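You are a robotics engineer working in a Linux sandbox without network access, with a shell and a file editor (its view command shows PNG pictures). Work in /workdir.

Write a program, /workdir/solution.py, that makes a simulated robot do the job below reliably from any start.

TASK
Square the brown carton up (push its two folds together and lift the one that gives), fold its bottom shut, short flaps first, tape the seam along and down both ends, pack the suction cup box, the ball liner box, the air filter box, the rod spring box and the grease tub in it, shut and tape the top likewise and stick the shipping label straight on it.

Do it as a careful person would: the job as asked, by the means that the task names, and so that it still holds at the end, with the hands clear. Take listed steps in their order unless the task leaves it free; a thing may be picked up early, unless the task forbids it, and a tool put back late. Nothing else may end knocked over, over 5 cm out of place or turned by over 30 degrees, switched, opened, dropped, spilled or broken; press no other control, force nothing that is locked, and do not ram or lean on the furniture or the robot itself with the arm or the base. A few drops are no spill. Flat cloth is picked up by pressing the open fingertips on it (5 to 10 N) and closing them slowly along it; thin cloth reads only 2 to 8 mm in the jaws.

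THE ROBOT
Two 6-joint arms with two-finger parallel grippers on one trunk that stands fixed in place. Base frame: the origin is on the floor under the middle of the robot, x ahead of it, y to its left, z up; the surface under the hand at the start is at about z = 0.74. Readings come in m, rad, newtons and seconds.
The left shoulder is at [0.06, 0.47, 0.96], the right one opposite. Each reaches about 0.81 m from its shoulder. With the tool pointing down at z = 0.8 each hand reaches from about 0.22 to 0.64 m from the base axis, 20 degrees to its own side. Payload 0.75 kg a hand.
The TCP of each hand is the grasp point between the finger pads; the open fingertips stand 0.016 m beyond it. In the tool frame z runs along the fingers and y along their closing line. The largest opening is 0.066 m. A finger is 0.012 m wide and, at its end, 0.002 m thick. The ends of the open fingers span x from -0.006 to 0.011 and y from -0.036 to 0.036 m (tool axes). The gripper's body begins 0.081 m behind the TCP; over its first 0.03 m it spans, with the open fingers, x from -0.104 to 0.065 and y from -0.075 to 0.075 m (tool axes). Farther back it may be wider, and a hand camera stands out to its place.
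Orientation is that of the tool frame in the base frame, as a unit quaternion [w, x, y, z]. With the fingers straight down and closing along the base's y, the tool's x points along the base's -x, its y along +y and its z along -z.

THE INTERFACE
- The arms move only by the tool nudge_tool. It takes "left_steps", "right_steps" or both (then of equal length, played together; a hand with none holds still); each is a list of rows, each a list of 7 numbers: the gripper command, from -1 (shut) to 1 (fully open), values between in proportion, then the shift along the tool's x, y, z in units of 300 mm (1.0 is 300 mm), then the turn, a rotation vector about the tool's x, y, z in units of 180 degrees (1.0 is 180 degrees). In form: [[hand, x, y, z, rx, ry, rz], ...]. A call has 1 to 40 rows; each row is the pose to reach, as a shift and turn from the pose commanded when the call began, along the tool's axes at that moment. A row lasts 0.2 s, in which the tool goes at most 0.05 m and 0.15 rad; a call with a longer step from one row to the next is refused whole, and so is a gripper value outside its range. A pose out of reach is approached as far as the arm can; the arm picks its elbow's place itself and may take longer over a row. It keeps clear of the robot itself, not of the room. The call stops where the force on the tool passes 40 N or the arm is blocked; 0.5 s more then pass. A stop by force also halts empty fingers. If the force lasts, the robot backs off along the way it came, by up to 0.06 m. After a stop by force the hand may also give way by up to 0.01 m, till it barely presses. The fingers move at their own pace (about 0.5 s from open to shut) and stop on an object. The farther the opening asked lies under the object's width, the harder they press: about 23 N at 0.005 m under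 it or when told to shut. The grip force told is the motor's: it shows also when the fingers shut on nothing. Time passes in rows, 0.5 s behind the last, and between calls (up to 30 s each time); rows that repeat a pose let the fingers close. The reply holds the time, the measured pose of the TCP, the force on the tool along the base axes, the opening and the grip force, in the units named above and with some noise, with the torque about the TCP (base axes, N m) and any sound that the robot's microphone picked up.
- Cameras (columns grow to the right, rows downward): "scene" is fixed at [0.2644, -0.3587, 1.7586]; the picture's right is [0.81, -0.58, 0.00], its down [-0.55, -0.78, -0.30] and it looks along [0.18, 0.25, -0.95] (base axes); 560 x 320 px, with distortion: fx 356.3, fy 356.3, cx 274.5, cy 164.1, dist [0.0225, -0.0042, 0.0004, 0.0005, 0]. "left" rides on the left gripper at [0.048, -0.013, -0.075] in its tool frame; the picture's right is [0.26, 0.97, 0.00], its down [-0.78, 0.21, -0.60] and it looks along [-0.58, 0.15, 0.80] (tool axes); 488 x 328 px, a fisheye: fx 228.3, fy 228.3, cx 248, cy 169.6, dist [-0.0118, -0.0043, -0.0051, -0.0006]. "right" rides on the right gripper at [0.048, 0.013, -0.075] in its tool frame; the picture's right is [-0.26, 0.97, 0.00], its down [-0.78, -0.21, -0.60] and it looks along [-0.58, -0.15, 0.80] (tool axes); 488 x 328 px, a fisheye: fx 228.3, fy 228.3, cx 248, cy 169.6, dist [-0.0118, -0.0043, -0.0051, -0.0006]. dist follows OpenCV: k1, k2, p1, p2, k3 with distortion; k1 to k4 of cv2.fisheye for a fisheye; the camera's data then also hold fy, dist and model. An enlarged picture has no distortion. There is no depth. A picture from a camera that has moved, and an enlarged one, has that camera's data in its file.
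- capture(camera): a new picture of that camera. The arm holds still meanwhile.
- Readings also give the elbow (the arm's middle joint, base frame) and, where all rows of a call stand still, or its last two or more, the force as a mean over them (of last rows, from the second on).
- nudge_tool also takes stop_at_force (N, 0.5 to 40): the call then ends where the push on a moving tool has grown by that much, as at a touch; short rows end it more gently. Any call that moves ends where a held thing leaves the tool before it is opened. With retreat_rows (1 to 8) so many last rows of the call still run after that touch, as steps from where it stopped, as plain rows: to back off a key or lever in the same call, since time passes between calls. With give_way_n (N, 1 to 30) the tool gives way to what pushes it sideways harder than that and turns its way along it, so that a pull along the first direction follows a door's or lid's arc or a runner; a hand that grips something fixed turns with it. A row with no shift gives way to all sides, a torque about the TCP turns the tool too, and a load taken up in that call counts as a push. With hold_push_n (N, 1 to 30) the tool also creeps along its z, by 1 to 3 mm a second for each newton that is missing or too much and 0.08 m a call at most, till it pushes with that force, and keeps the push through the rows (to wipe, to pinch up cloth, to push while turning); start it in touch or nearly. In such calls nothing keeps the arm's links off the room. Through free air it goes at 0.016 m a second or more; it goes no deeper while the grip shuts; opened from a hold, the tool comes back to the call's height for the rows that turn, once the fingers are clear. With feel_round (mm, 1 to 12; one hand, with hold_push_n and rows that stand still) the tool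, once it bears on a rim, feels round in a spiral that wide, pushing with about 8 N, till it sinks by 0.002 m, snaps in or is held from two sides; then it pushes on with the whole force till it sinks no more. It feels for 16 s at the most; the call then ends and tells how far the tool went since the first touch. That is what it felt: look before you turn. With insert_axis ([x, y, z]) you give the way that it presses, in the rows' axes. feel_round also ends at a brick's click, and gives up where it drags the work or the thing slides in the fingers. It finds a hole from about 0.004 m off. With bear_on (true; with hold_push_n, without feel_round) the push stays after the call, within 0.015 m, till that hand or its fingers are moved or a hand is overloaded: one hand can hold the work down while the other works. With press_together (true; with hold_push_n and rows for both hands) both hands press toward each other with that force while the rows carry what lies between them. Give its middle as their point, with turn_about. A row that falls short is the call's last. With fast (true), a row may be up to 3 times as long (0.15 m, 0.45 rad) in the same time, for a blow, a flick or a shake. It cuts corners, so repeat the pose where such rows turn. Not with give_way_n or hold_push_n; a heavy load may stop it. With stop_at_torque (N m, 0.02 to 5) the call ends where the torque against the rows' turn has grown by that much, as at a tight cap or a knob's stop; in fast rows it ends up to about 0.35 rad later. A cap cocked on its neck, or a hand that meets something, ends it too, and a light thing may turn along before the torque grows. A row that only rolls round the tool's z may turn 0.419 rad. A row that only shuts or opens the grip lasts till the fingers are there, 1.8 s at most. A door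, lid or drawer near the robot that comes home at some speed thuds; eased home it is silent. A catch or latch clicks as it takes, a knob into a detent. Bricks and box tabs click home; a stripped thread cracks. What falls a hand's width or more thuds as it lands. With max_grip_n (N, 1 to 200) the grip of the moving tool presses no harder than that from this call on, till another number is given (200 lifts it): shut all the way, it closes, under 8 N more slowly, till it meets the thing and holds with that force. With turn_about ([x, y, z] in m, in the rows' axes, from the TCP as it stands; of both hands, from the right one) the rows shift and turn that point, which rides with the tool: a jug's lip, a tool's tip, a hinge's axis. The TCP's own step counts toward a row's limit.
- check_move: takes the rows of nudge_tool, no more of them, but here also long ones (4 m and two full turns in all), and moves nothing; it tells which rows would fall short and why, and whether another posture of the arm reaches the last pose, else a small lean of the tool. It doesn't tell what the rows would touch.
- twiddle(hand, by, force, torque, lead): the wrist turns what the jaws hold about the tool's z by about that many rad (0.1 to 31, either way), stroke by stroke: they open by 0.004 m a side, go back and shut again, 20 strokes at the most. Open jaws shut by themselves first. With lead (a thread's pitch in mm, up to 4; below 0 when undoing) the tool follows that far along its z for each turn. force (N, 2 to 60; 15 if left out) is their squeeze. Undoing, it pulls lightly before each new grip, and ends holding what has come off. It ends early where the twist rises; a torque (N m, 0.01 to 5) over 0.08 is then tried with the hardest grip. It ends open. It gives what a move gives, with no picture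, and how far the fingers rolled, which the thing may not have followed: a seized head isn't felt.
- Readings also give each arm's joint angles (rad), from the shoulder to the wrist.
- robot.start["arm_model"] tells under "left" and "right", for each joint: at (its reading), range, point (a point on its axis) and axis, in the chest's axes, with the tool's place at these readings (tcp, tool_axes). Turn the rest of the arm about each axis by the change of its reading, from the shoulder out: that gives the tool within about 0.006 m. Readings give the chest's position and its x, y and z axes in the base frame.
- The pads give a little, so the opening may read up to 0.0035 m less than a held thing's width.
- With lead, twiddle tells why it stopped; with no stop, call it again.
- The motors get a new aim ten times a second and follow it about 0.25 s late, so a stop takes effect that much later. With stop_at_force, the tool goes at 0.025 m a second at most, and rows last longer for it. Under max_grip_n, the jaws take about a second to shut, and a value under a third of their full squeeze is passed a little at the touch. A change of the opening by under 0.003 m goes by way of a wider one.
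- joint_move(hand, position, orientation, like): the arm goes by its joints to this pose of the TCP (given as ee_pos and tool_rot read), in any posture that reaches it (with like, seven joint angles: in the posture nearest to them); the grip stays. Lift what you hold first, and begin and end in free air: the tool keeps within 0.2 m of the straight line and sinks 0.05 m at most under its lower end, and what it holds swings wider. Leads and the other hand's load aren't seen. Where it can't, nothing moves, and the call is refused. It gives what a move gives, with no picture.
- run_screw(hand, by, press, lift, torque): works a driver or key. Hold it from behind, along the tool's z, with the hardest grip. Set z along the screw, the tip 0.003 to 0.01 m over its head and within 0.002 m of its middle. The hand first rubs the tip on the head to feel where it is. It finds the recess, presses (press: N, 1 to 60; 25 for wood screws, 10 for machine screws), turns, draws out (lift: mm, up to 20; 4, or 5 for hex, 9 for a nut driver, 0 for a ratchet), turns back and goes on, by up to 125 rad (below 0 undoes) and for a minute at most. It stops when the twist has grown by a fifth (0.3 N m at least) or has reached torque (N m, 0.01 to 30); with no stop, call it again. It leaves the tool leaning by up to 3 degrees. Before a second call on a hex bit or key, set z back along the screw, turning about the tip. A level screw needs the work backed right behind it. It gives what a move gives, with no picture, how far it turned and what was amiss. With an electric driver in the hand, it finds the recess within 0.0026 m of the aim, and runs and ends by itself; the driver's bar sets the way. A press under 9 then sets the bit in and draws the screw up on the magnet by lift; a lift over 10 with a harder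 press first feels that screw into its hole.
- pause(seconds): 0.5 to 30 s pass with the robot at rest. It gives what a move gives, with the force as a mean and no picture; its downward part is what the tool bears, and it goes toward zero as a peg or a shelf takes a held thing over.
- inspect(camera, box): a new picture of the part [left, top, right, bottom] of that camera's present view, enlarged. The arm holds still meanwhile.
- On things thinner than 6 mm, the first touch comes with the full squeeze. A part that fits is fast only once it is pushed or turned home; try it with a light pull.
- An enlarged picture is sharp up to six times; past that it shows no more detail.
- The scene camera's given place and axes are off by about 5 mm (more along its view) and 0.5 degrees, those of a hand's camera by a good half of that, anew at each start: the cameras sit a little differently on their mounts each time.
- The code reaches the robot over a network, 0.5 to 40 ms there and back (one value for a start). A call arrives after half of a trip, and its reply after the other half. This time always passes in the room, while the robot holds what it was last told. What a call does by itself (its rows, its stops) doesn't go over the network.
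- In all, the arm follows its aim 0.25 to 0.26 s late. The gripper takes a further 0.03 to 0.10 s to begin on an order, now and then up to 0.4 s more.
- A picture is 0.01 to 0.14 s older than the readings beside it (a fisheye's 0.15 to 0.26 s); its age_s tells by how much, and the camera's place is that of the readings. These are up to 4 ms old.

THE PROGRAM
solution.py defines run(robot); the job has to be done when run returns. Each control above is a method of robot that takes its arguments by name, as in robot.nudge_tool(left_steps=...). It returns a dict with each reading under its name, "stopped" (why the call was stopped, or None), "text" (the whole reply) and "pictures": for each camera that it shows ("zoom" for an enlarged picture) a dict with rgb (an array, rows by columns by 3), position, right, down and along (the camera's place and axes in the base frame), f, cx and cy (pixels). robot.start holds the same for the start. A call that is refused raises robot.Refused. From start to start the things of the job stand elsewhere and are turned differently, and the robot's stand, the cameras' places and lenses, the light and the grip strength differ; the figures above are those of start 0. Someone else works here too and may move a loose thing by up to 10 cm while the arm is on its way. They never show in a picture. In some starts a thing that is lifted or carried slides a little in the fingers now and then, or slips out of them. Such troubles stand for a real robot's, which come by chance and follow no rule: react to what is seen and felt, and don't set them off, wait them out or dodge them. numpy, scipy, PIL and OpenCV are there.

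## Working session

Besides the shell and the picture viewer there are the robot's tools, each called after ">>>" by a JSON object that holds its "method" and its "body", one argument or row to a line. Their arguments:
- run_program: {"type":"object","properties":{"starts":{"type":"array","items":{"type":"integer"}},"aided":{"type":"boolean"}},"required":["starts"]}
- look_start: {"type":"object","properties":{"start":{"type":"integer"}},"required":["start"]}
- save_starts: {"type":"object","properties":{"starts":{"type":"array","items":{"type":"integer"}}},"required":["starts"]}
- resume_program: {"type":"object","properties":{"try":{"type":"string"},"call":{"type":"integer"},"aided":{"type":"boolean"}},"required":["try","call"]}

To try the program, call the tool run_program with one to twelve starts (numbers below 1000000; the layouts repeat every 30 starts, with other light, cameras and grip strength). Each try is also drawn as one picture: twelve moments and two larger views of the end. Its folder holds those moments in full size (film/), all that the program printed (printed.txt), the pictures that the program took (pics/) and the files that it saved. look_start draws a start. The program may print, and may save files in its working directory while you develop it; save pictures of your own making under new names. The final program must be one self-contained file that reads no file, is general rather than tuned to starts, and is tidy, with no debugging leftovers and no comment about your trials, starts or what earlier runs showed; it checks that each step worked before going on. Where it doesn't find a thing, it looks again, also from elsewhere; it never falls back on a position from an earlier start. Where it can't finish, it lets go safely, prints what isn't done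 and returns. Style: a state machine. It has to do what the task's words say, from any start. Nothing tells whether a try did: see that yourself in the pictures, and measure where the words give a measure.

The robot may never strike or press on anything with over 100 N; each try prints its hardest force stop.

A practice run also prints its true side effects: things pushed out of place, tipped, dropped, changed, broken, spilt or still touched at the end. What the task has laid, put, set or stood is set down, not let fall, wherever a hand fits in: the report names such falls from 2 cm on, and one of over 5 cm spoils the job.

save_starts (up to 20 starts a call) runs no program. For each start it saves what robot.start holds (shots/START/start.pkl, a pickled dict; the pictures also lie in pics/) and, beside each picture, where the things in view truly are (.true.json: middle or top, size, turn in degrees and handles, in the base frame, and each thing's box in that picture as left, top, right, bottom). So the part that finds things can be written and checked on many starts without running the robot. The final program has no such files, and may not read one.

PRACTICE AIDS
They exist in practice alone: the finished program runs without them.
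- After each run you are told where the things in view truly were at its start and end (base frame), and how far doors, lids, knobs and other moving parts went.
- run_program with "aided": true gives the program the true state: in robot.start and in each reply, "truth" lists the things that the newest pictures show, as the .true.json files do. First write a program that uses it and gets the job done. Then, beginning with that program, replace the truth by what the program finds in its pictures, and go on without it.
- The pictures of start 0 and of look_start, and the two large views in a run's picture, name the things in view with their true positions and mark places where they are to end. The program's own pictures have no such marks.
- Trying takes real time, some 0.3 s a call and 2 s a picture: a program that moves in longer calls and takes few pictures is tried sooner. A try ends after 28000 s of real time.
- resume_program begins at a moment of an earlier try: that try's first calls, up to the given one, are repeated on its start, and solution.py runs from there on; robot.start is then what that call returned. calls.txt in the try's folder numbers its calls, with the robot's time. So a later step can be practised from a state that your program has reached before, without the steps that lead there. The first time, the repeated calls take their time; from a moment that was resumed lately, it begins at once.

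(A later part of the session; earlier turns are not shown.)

>>> {"method": "run_program", "body": {
  "starts": [9],
  "aided": true
}}

```text
start 9: the program ran to its end; ended at 194 s after 173 calls; force stops 1, the hardest at 40 N; side effects: none; picture: runs/066_start9/film.png
truly, at the start (base frame, m): suction cup box middle [0.324, 0.103, 0.76], turned -176.0 degrees; brown carton inside top [0.365, -0.095, 0.823], turned -90.0 degrees; ball liner box middle [0.295, 0.19, 0.755], turned -90.0 degrees; air filter box middle [0.44, 0.096, 0.76], turned 127.0 degrees; rod spring box middle [0.471, 0.218, 0.754], turned 67.0 degrees; grease tub middle [0.386, 0.185, 0.759], turned -86.0 degrees; shipping label middle [0.59, 0.14, 0.815], turned -90.0 degrees; brown carton front bottom flap middle [0.319, -0.095, 0.742], turned to 0.0 degrees (shut 90.0, open 0.0); brown carton left bottom flap middle [0.323, -0.06, 0.748], turned to 0.0 degrees (shut 90.0, open 0.0); brown carton back bottom flap middle [0.319, -0.255, 0.751], turned to 0.0 degrees (shut 90.0, open 0.0); brown carton left wall middle [0.41, -0.06, 0.748], turned to 2.0 degrees (shut 90.0, open 0.0); brown carton back wall middle [0.41, -0.255, 0.751], turned to 178.0 degrees (shut 90.0, open 0.0); brown carton left top flap middle [0.497, -0.06, 0.748], turned to 0.0 degrees (shut 90.0, open 0.0); brown carton front top flap middle [0.501, -0.095, 0.742], turned to 0.0 degrees (shut 90.0, open 0.0); brown carton back top flap middle [0.501, -0.255, 0.751], turned to 0.0 degrees (shut 90.0, open 0.0); folded teal t-shirt middle [0.386, 0.41, 0.791], turned -90.0 degrees
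truly, at the end (base frame, m): suction cup box middle [0.324, 0.103, 0.76], turned -176.0 degrees; brown carton inside top [0.306, -0.121, 0.823], turned -95.0 degrees; ball liner box middle [0.295, 0.19, 0.755], turned -90.0 degrees; air filter box middle [0.44, 0.096, 0.76], turned 127.0 degrees; rod spring box middle [0.471, 0.218, 0.754], turned 67.0 degrees; grease tub middle [0.386, 0.185, 0.759], turned -86.0 degrees; shipping label middle [0.59, 0.14, 0.815], turned -90.0 degrees; folded teal t-shirt middle [0.386, 0.41, 0.791], turned -90.0 degrees; folded teal t-shirt middle [0.387, 0.405, 0.771], turned -89.0 degrees; folded teal t-shirt middle [0.385, 0.412, 0.75], turned -91.0 degrees; red tape gun middle [0.434, -0.486, 0.769], turned 10.0 degrees; brown carton back wall middle [0.336, -0.284, 0.751], turned to 178.0 degrees (shut 90.0, open 0.0); brown carton right bottom flap middle [0.246, -0.311, 0.745], turned to 0.0 degrees (shut 90.0, open 0.0); brown carton back top flap middle [0.427, -0.292, 0.751], turned to 0.0 degrees (shut 90.0, open 0.0); brown carton back bottom flap middle [0.245, -0.276, 0.751], turned to 0.0 degrees (shut 90.0, open 0.0); grey cloth tray middle [0.645, 0.42, 0.752], turned -90.0 degrees
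truly, parts that move: brown carton front bottom flap turns from 90 (shut) to 0 (open) degrees: 0 at the start, 0 to 0.1 on the way, 0.1 at the end; brown carton left bottom flap turns from 90 (shut) to 0 (open) degrees: 0 at the start, 0 to 0 on the way, 0 at the end; brown carton back bottom flap turns from 90 (shut) to 0 (open) degrees: 0 at the start, 0 to 0 on the way, 0 at the end; brown carton left wall turns from 90 (shut) to 0 (open) degrees: 2 at the start, 2 to 13.2 on the way, 2 at the end; brown carton back wall turns from 90 (shut) to 0 (open) degrees: 178 at the start, 166.8 to 178 on the way, 178 at the end; brown carton left top flap turns from 90 (shut) to 0 (open) degrees: 0 at the start, 0 to 0 on the way, 0 at the end; brown carton front top flap turns from 90 (shut) to 0 (open) degrees: 0 at the start, 0 to 0.3 on the way, 0.3 at the end; brown carton back top flap turns from 90 (shut) to 0 (open) degrees: 0 at the start, 0 to 0 on the way, 0 at the end
```

```bash
cd /workdir; for s in 9; do echo "# $s"; grep -E "^  X|^[a-zA-Z]|square_up" runs/066_start$s/out.txt | sed -E 's/ (bb|bt|lb|lt|fb|ft|rb|rt)-?0//g' | cut -c1-150; done
```

```text
# 9
== 97 square_up t=105 cpu=13
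  X 12 26 8 0 zL -1.1 zR 2.2 d 397.0 F 12 13 (-8 -5 1) (1 -3 2) lw2 bw178
  X 12 26 8 0.03 zL -1.2 zR 30.8 d 396.2 F 12 10 (-6 -3 1) (-1 -2 1) lw2 bw178
  X 12 26 12 0.03 zL -1.1 zR 31.2 d 395.8 F 19 15 (-6 -3 1) (-1 -2 1) lw2 bw178
  X 12 26 16 0.03 zL -1.0 zR 31.3 d 395.8 F 18 19 (-6 -3 1) (-1 -2 1) lw2 bw178
  X 12 26 20 0.03 zL -0.7 zR 31.4 d 395.3 F 23 22 (-6 -4 1) (-1 -2 1) lw2 bw178
  X 12 26 25 0.03 zL -0.5 zR 32.3 d 395.1 F 25 27 (-6 -4 1) (-1 -2 2) lw2 bw178
  X 24 26 8 0 zL 0.4 zR 2.2 d 396.4 F 9 14 (-5 -6 2) (0 -4 2) lw2 bw178
  X 24 26 8 0.03 zL 0.3 zR 30.8 d 395.4 F 10 12 (-5 -5 2) (-0 -4 1) lw2 bw178
  X 24 26 12 0.03 zL 0.4 zR 30.9 d 394.9 F 12 17 (-5 -5 2) (-0 -3 1) lw2 bw178
  X 24 26 16 0.03 zL 0.5 zR 31.2 d 394.7 F 18 21 (-5 -5 2) (-0 -3 1) lw2 bw178
  X 24 26 20 0.03 zL 0.6 zR 31.6 d 394.4 F 21 27 (-5 -6 3) (-0 -3 2) lw2 bw178
  X 24 26 25 0.03 zL 0.7 zR 32.4 d 394.0 F 21 30 (-5 -6 3) (-0 -3 2) lw2 bw178
  X 12 12 8 0 zL -0.9 zR 0.6 d 399.1 F 13 16 (-5 -5 1) (-1 -5 1) lw2 bw178
  X 12 12 8 0.03 zL -0.8 zR 29.7 d 398.1 F 14 12 (-4 -3 1) (-0 -4 -0) lw2 bw178
  X 12 12 12 0.03 zL -0.8 zR 30.7 d 397.7 F 12 17 (-3 -3 1) (1 -3 1) lw2 bw178
  X 12 12 16 0.03 zL -0.7 zR 31.2 d 395.4 F 16 18 (-3 -3 1) (1 -1 1) lw13 bw167
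  X 12 12 20 0.03 zL -0.6 zR 31.3 d 395.3 F 24 23 (-3 -3 1) (1 -1 1) lw13 bw167
  X 12 12 25 0.03 zL -0.6 zR 31.8 d 394.8 F 24 28 (-3 -3 1) (1 -1 2) lw13 bw167
square_up: stopped in row 6 (right hand): the force on the tool passed its limit at 40 N (the readings are from after the stop); the commanded pose is
Not done: the job stopped at "square_up" on the carton's bottom.
TRUE (array([ 0.306, -0.121,  0.823]), 85.0, 'bw178')
```

```bash
cd /workdir; ls; wc -l f/*.py; cat f/a_geometry.py f/b_arms.py
```

```text
__pycache__
dev
f
pics
runs
shots
solution.py
start0
tmp
   141 f/a_geometry.py
   309 f/b_arms.py
   123 f/c_things.py
   399 f/d_vision.py
   348 f/e_moves.py
   333 f/f_bench.py
   408 f/g_job.py
   138 f/z_dev.py
  2199 total
"""Square up a flat carton, fold and tape its bottom, pack it, shut and tape its top, and label it.

Lengths are in metres and angles in degrees (joint angles in radians), all in the robot's base frame.
A pose is (position, axes). A key is a pose, then perhaps a grip opening, then perhaps a force to push with there.
"""
import itertools
import math
from collections import Counter, namedtuple

import cv2
import numpy as np
from scipy.optimize import least_squares
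from scipy.spatial.transform import Rotation


class Trouble(Exception):
    """A step could not be carried out as planned."""


# ---------------------------------------------------------------- geometry

def V(*values):
    return np.array(values, float)


AHEAD, LEFT, UP = np.eye(3)
FLAT = V(1, 1, 0)
TABLE = 0.74


def norm(v):
    return math.sqrt(v @ v)


def unit(v):
    return v / norm(v)


def cosd(angle):
    return math.cos(math.radians(angle))


def sind(angle):
    return math.sin(math.radians(angle))


def cross(a, b):
    return V(a[1] * b[2] - a[2] * b[1], a[2] * b[0] - a[0] * b[2], a[0] * b[1] - a[1] * b[0])


def rmat(vector):
    return cv2.Rodrigues(np.asarray(vector, float))[0]


def rvec(R):
    return Rotation.from_matrix(R).as_rotvec()


def rot(axis, angle):
    return rmat(unit(axis) * math.radians(angle))


def rotz(angle):
    return rot(UP, angle)


def heading(angle):
    return V(cosd(angle), sind(angle), 0)


def bearing(v):
    return math.degrees(math.atan2(v[1], v[0]))


def wrap(angle, period=360):
    return (angle + period / 2) % period - period / 2


def frame(z, x):
    """Axes with the given z, and with x as near to the given direction as it can be."""
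    y = unit(cross(z, x))
    return np.column_stack([cross(y, unit(z)), y, unit(z)])


def leaning(toward, angle, x):
    """Axes of a tool that points down while its body leans toward a level direction."""
    return frame(-UP * cosd(angle) - unit(toward) * sind(angle), x)


def raised(key, height):
    return (key[0] + UP * height, *key[1:])


Box = namedtuple('Box', 'centre axes half')
CORNERS = np.array(list(itertools.product((-1., 1.), repeat=3)))


def block(x, y, z, scale=1.0):
    """A box that spans these ranges."""
    ends = np.array([x, y, z], float) * scale
    return Box(ends.mean(1), np.eye(3), np.abs(ends[:, 1] - ends[:, 0]) / 2)


def placed(boxes, p, R):
    return [Box(p + R @ b.centre, R @ b.axes, b.half) for b in boxes]


def corners(box):
    return box.centre + (CORNERS * box.half) @ box.axes.T


def skin(box, step):
    """Points all over the faces of a box."""
    grid = np.stack(np.meshgrid(*[np.linspace(-h, h, int(2 * h / step) + 2) for h in box.half], indexing='ij'), -1)
    outer = np.ones(grid.shape[:3], bool)
    outer[1:-1, 1:-1, 1:-1] = False
    return box.centre + grid[outer] @ box.axes.T


class Solids:
    """Boxes against which many points or lines of sight are tested at once."""

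    def __init__(self, boxes):
        self.centre, self.axes, self.half = (np.array(part) for part in zip(*boxes))

    def gap(self, points):
        """The least distance from the points to any box; below zero inside one."""
        middle = points.mean(0)
        spread = np.linalg.norm(points - middle, axis=1).max()
        rough = (np.abs((middle - self.centre)[:, None] @ self.axes)[:, 0] - self.half).max(1)
        near = rough <= max(rough.min(), spread + 0.05)
        out = np.abs((points - self.centre[near, None]) @ self.axes[near]) - self.half[near, None]
        return float((np.linalg.norm(np.maximum(out, 0), axis=2) + np.minimum(out.max(2), 0)).min())

    def hide(self, points, eye, margin=0.0):
        """For each point, whether a box stands between it and the eye."""
        start = (points - self.centre[:, None]) @ self.axes
        way = (eye - points) @ self.axes + 1e-12
        reach = np.sign(way) * (self.half + margin)[:, None]
        enter, leave = ((-reach - start) / way).max(2), ((reach - start) / way).min(2)
        return ((leave > np.maximum(enter, 0)) & (enter < 1)).any(0)


# ---------------------------------------------------------------- the arms

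HANDS = ('left', 'right')
OTHER = {'left': 'right', 'right': 'left'}
OPEN = 0.066
TIP = V(0.0025, 0, 0.016)                               # the fingertips in the tool frame
SAG = V(0.013, 0.003, 0.003, 0.015, 0.015, 0.03)            # rad that a joint yields to 1 N m
STICK = V(0.003, 0.010, 0.006, 0.0015, 0.0015, 0.004)   # rad that a joint loses to friction
PALM = [block(*spans, scale=0.001) for spans in (
    ((-19, 19), (-75, 75), (-81, -100)), ((19, 62), (-26, 26), (-70, -92)), ((-115, -60), (-25, 25), (-92, -140)),
    ((-60, -19), (-15, 15), (-85, -115)), ((-30, 30), (-32, 32), (-100, -230)))]
PALM_POINTS = np.vstack([skin(box, step) for box, step in zip(PALM, (0.015, 0.015, 0.018, 0.02, 0.035))])
FINGER_POINTS = np.vstack([[V(x, y, 16 - 61 * s) / 1000 for s in np.linspace(0, 1, 8)
                            for x in np.linspace(-1.5 - 19 * s, 6 + 22 * s, 3) for y in (6 * s, 2 + 22 * s)],
                           skin(block((-20, 29), (6, 24), (-45, -81), 0.001), 0.02)])
LINK_POINTS = 0.036 * np.vstack([np.eye(3), -np.eye(3), CORNERS / math.sqrt(3)])
PLATFORM = block((-0.4, 0.19), (-0.6, 0.6), (0, 0.83))


def tip_at(point, R, opening=None, tip=TIP):
    """The key that puts the fingertips on a point."""
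    return (point - R @ tip, R) if opening is None else (point - R @ tip, R, opening)


def hand_points(p, R, opening):
    finger = FINGER_POINTS + LEFT * opening / 2
    return p + np.vstack([PALM_POINTS, finger, finger * V(1, -1, 1)]) @ R.T


class Kinematics:
    """A waist, a shoulder, an elbow and a spherical wrist."""
    JOINTS = [0, 1, 3, 4, 5, 6]

    def __init__(self, model, chest):
        at, points, self.limits = (np.array(model[key])[self.JOINTS] for key in ('at', 'point', 'range'))
        mirror = model['axis'][0][2]
        self.sign = V(mirror, 1, 1, mirror, 1, mirror)
        self.shoulder = points[1] + chest
        self.upper = (rmat(UP * mirror * at[0]) @ rmat(LEFT * at[1])).T @ (points[2] - points[1]) * V(1, 0, 1)
        self.fore, self.hand = norm(points[4] - points[2]), norm(model['tcp'] - points[4])

    def chain(self, q):
        """The tool's pose, a point on each joint's axis, and the axes."""
        q = q * self.sign
        waist = rmat(UP * q[0])
        elbow = self.shoulder + waist @ rmat(LEFT * q[1]) @ self.upper
        fore = waist @ rmat(LEFT * (q[1] + q[2]))
        wrist = elbow + self.fore * fore[:, 2]
        bent = fore @ rmat(UP * q[3]) @ rmat(LEFT * q[4])
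        R = bent @ rmat(UP * q[5])
        points = np.array([self.shoulder, self.shoulder, elbow, (elbow + 2 * wrist) / 3, wrist, wrist + 0.105 * R[:, 2]])
        axes = np.array([UP, waist[:, 1], waist[:, 1], fore[:, 2], bent[:, 1], R[:, 2]]) * self.sign[:, None]
        return wrist + self.hand * R[:, 2], R, points, axes

    def pose(self, q):
        return self.chain(q)[:2]

    def postures(self, p, R):
        """The postures with the elbow up that reach a pose: one for each way that the wrist can bend."""
        w = p - self.hand * R[:, 2] - self.shoulder
        upper, offset = norm(self.upper), math.atan2(self.upper[0], self.upper[2])
        c = (w @ w - upper ** 2 - self.fore ** 2) / (2 * upper * self.fore)
        if abs(c) > 0.975:
            return []
        waist, elbow = math.atan2(w[1], w[0]), math.acos(c) + offset
        lift = math.acos(w[2] / norm(w)) - math.atan2(self.fore * math.sqrt(1 - c * c), upper + self.fore * c) - offset
        M = (rmat(UP * waist) @ rmat(LEFT * (lift + elbow))).T @ R
        bend = math.acos(min(1, max(-1, M[2, 2])))
        found = [self.sign * V(waist, lift, elbow, math.atan2(s * M[1, 2], s * M[0, 2]), s * bend,
                               math.atan2(s * M[2, 1], -s * M[2, 0])) for s in (1, -1)]
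        return [q for q in found if self.slack(q) > 0]

    def slack(self, q):
        """How far the posture is from the nearest joint limit."""
        return min((q - self.limits[:, 0]).min(), (self.limits[:, 1] - q).min()) - 0.06

    def ease(self, q):
        """How far the posture is from a limit, a straight elbow or a straight wrist, up to plenty."""
        return min(self.slack(q), q[2] - 0.42, abs(q[4]) - 0.15, 0.5)

    def nearest(self, p, R, q):
        return min(self.postures(p, R), key=lambda other: np.abs(other - q).sum(), default=None)

    def torques(self, q, push):
        """What the arm's weight and the answer to a push of the tool ask of each joint."""
        p, R, points, axes = self.chain(q)
        masses = ((0.8, 0.3 * points[1] + 0.7 * points[2]), (0.33, 0.45 * points[2] + 0.55 * points[3]),
                  (0.4, (points[3] + points[4]) / 2), (0.1, (points[4] + points[5]) / 2),
                  (0.55, p - R @ V(0.008, 0, 0.115)))
        torque = (np.cross(push, p - points) * axes).sum(1)
        for n, (mass, centre) in enumerate(masses, 2):
            lever = centre - points[:n]
            torque[:n] += 9.81 * mass * (lever[:, 0] * axes[:n, 1] - lever[:, 1] * axes[:n, 0])
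        return torque


class Arm:
    """One arm: its readings, the errors of its joints, and what it was last told."""

    def __init__(self, name, start):
        self.name = name
        self.kin = Kinematics(start['arm_model'][name], V(*start['chest position']))
        self.offsets = np.zeros(6)      # true joint angles less the readings
        self.load = []                  # boxes that it carries, in the tool frame
        self.read(start)
        self.give_up_aim(sagging=True)
        self.opening = self.width

    def read(self, reply):
        name = self.name
        self.read_pose = V(*reply[name + '_ee_pos']), Rotation.from_quat(np.roll(reply[name + '_tool_rot'], -1)).as_matrix()
        self.angles = V(*reply[name + '_joint angles'])[Kinematics.JOINTS]
        self.width, self.force = reply[name + '_grip_width'], V(*reply[name + '_force'])

    def give_up_aim(self, sagging=False):
        """Take the present posture as the aim, as the robot does when a move ends early."""
        self.stick, self.trim, self.push = np.zeros(6), np.zeros(6), np.zeros(3)
        self.aim = self.angles + self.offsets
        self.told = self.command(self.aim) if sagging else self.read_pose

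    def command(self, q):
        """The pose to ask for, so that the soft joints come to rest in the true posture q."""
        q = q - self.offsets
        return self.kin.pose(q - SAG * self.kin.torques(q, self.push) + self.stick + self.trim)

    def rows(self, plan):
        """The rows of one call for a plan, as far as they turn the tool by less than half a turn."""
        p0, R0 = self.told
        rows = ([min(1.0, 2 * opening / OPEN - 1), *((p - p0) @ R0 / 0.3).tolist(), *(rvec(R0.T @ R) / math.pi).tolist()]
                for (p, R), opening, _ in plan)
        return list(itertools.takewhile(lambda row: math.hypot(*row[4:]) < 0.9, rows))

    @property
    def pose(self):
        (p, R), (p0, R0), (p1, R1) = self.read_pose, self.kin.pose(self.angles), self.kin.pose(self.angles + self.offsets)
        return p + p1 - p0, R1 @ R0.T @ R

    @property
    def goal(self):
        return self.kin.pose(self.aim)

    @property
    def tip(self):
        p, R = self.pose
        return p + R @ TIP

    @property
    def lag(self):
        """How far the tool is held off its goal."""
        return self.pose[0] - self.goal[0]

    def points(self, q, opening=None):
        """Points on the hand, the back of the elbow, the forearm and the load in a posture."""
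        p, R, joints, axes = self.kin.chain(q)
        parts = [hand_points(p, R, self.opening if opening is None else opening),
                 joints[2] + 0.06 * cross(unit(joints[2] - joints[1]), axes[1]) + LINK_POINTS]
        parts += [joints[2] + (joints[4] - joints[2]) * share + LINK_POINTS for share in np.linspace(0, 1, 6)]
        return np.vstack(parts + [p + skin(box, 0.03) @ R.T for box in self.load])

    def boxes(self, q=None, bare=False):
        p, R, joints, axes = self.kin.chain(self.aim if q is None else q)
        fingers = [block(x, (s * self.width / 2, s * (self.width / 2 + thick)), z) for s in (1, -1)
                   for x, thick, z in (((-0.01, 0.018), 0.012, (-0.015, 0.016)), ((-0.02, 0.029), 0.024, (-0.081, -0.015)))]
        links = [Box((a + b) / 2, frame(b - a, axes[1]), V(width, 0.035, norm(b - a) / 2 + 0.03))
                 for a, b, width in ((joints[1], joints[2], 0.055), (joints[2], joints[4], 0.04))]
        return placed(PALM + fingers + ([] if bare else self.load), p, R) + links

    def follow(self, keys, q, step=0.25):
        """The postures along keys from the posture q on, or None where the arm cannot follow them."""
        way = []
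        for p, R, *_ in keys:
            p0, R0 = self.kin.pose(q)
            turn = rvec(R @ R0.T)
            count = math.ceil(max(norm(p - p0) / 0.2, norm(turn), 1e-6) / step)
            for share in np.arange(1, count + 1) / count:
                last, q = q, self.kin.nearest(p0 + share * (p - p0), rmat(share * turn) @ R0, q)
                if q is None or np.abs(q - last).max() > 1.0:
                    return None
            way.append(q)
        return way


class Arms:
    """Both arms, moved in true coordinates."""

    def __init__(self, robot):
        self.robot = robot
        self.left, self.right = Arm('left', robot.start), Arm('right', robot.start)
        self.shoulders, self.heard = (self.left.kin.shoulder, self.right.kin.shoulder), []

    def __getitem__(self, hand):
        return getattr(self, hand)

    def call(self, hands, control, **arguments):
        """Run a control of the robot; a move that ends early is a Trouble."""
        try:
            reply = getattr(self.robot, control)(**arguments)
        except self.robot.Refused as refusal:
            raise Trouble(f'{control} was refused: {refusal}') from refusal
        self.left.read(reply)
        self.right.read(reply)
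        lines = reply['text'].split('\n')
        self.heard += [sound for line in lines if line.startswith('heard: ') for sound in line[7:].split(', ')]
        short = [line for line in lines if 'out of reach' in line]
        if reply['stopped'] or short:
            for hand in hands:
                self[hand].give_up_aim(sagging=not reply['stopped'])
            raise Trouble(reply['stopped'] or short[0])

    def move(self, speed=0.12, turn=0.6, hold=0, **ways):
        """Move one hand or both through keys along straight lines; they pass their n-th keys together."""
        ways = {hand: [way] if isinstance(way, tuple) else list(way) for hand, way in ways.items()}
        count = max(map(len, ways.values()))
        for hand, way in ways.items():
            keys = [(*self[hand].goal, self[hand].opening, self[hand].push)]
            for key in way + way[-1:] * (count - len(way)):
                keys.append((*key, *(keys[-1][2], np.zeros(3))[len(key) - 2:]))
            ways[hand] = keys
        spans = np.max([[max(norm(b[0] - a[0]) / speed, norm(rvec(b[1] @ a[1].T)) / turn, norm(b[3] - a[3]) / 12, 1e-3)
                         for a, b in zip(way, way[1:])] for way in ways.values()], axis=0)
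        times = np.r_[0, np.cumsum(spans)]
        ticks = math.ceil(times[-1] / 0.2)
        phases = np.interp(np.r_[np.arange(1, ticks + 1) / ticks, np.ones(hold)] * times[-1], times, np.arange(count + 1))
        plans = {hand: self.plan(self[hand], way, phases) for hand, way in ways.items()}
        while any(plans.values()):
            rows = {hand: self[hand].rows(plan[:40]) for hand, plan in plans.items()}
            count = min(map(len, rows.values()))
            for hand, plan in plans.items():
                self[hand].opening = plan[count - 1][1]
            self.call(plans, 'nudge_tool', **{hand + '_steps': part[:count] for hand, part in rows.items()})
            for hand, plan in plans.items():
                self[hand].told, _, self[hand].aim = plan[count - 1]
                del plan[:count]

    @staticmethod
    def plan(arm, keys, phases):
        """For each row: the pose to ask for, the opening and the true posture."""
        q, rows = arm.aim, []
        for phase in phases:
            n = min(len(keys) - 2, max(0, math.ceil(phase - 1e-9) - 1))
            (p0, R0, _, push0), (p1, R1, opening, push1), share = keys[n], keys[n + 1], phase - n
            last, q = q, arm.kin.nearest(p0 + share * (p1 - p0), rmat(share * rvec(R1 @ R0.T)) @ R0, q)
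            if q is None or np.abs(q - last).max() > 0.9:
                raise Trouble(f'the {arm.name} hand cannot reach {p1.round(3)}')
            arm.stick, arm.push = np.clip(arm.stick + 2 * (q - last), -STICK, STICK), push0 + share * (push1 - push0)
            rows.append((arm.command(q), float(opening), q))
        return rows

    def grip(self, hand, opening, rows=4):
        self.move(**{hand: (*self[hand].goal, opening)}, hold=rows - 1)

    def settle(self, *hands):
        """Take out what the hands lag in free air."""
        for arm in map(self.__getitem__, hands):
            arm.trim = arm.trim + arm.aim - arm.angles - arm.offsets
        self.move(**{hand: self[hand].goal for hand in hands}, hold=1)

    def swing(self, hand, posture, step=1.5):
        """Go to a posture along the straight line between the joint angles, in shorter steps where the robot declines."""
        arm = self[hand]
        start = arm.aim
        count = math.ceil(np.abs(posture - start).max() / step + 1e-9)
        for n in range(1, count + 1):
            q = start + (posture - start) * n / count
            if n < count and abs(q[4]) < 0.25:
                q[4] = math.copysign(0.25, posture[4])
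            arm.stick, arm.trim, arm.push = STICK * np.sign(q - arm.aim), np.zeros(6), np.zeros(3)
            p, R = arm.command(q)
            try:
                self.call([hand], 'joint_move', hand=hand, position=p.tolist(), like=np.insert(q - arm.offsets, 2, 0).tolist(),
                          orientation=np.roll(Rotation.from_matrix(R).as_quat(), 1).tolist())
            except Trouble as trouble:
                if step < 0.5 or not trouble.__cause__:
                    raise
                return self.swing(hand, posture, step / 2)
            arm.told, arm.aim = (p, R), q

    def glide(self, hand, posture):
        """The same at a gentle pace, with the wrist bent as it is."""
        arm = self[hand]
        count = math.ceil(np.abs(posture - arm.aim).max() / 0.12 + 1e-9)
        self.move(**{hand: [arm.kin.pose(q) for q in np.linspace(arm.aim, posture, count + 1)[1:]]}, speed=0.15, turn=0.5)

    def route(self, hand, posture, obstacles):
        """Postures that lead to this one clear of the obstacles and of the other arm."""
        arm = self[hand]
        solids = Solids(obstacles + self[OTHER[hand]].boxes())
        ends = [(q, solids.gap(arm.points(q))) for q in (arm.aim, posture)]

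        def clear(q):
            wanted = min([0.03] + [gap - 0.003 + 0.04 * np.abs(q - end).max() for end, gap in ends])
            return arm.kin.slack(q) > 0 and solids.gap(arm.points(q)) > wanted

        def open_line(a, b):
            return all(map(clear, np.linspace(a, b, int(np.abs(a - b).max() / 0.05) + 2)[1:]))

        lifts = [V(0, -lift, 0, 0, 0, 0) for lift in (0, 0.15, 0.3, 0.5, 0.75, 1.0)]
        starts = [arm.aim + lift for lift in lifts if open_line(arm.aim, arm.aim + lift)]
        goals = [posture + lift for lift in lifts if open_line(posture, posture + lift)]
        ways = sorted(([a, b] for a in starts for b in goals), key=lambda way: -way[0][1] - way[1][1])
        chance = np.random.default_rng(0)
        ways += [[a, (a + b) / 2 + chance.normal(0, V(0.4, 0.4, 0.4, 0.6, 0.5, 0.6)), b] for a, b in ways[:8] * 25]
        for way in ways:
            if all(map(clear, way)) and all(map(open_line, way, way[1:])):
                way = [arm.aim] + way + [posture]
                return [b for a, b in zip(way, way[1:]) if np.abs(a - b).max() > 1e-6]
        raise Trouble(f'there is no free way for the {hand} hand')
```

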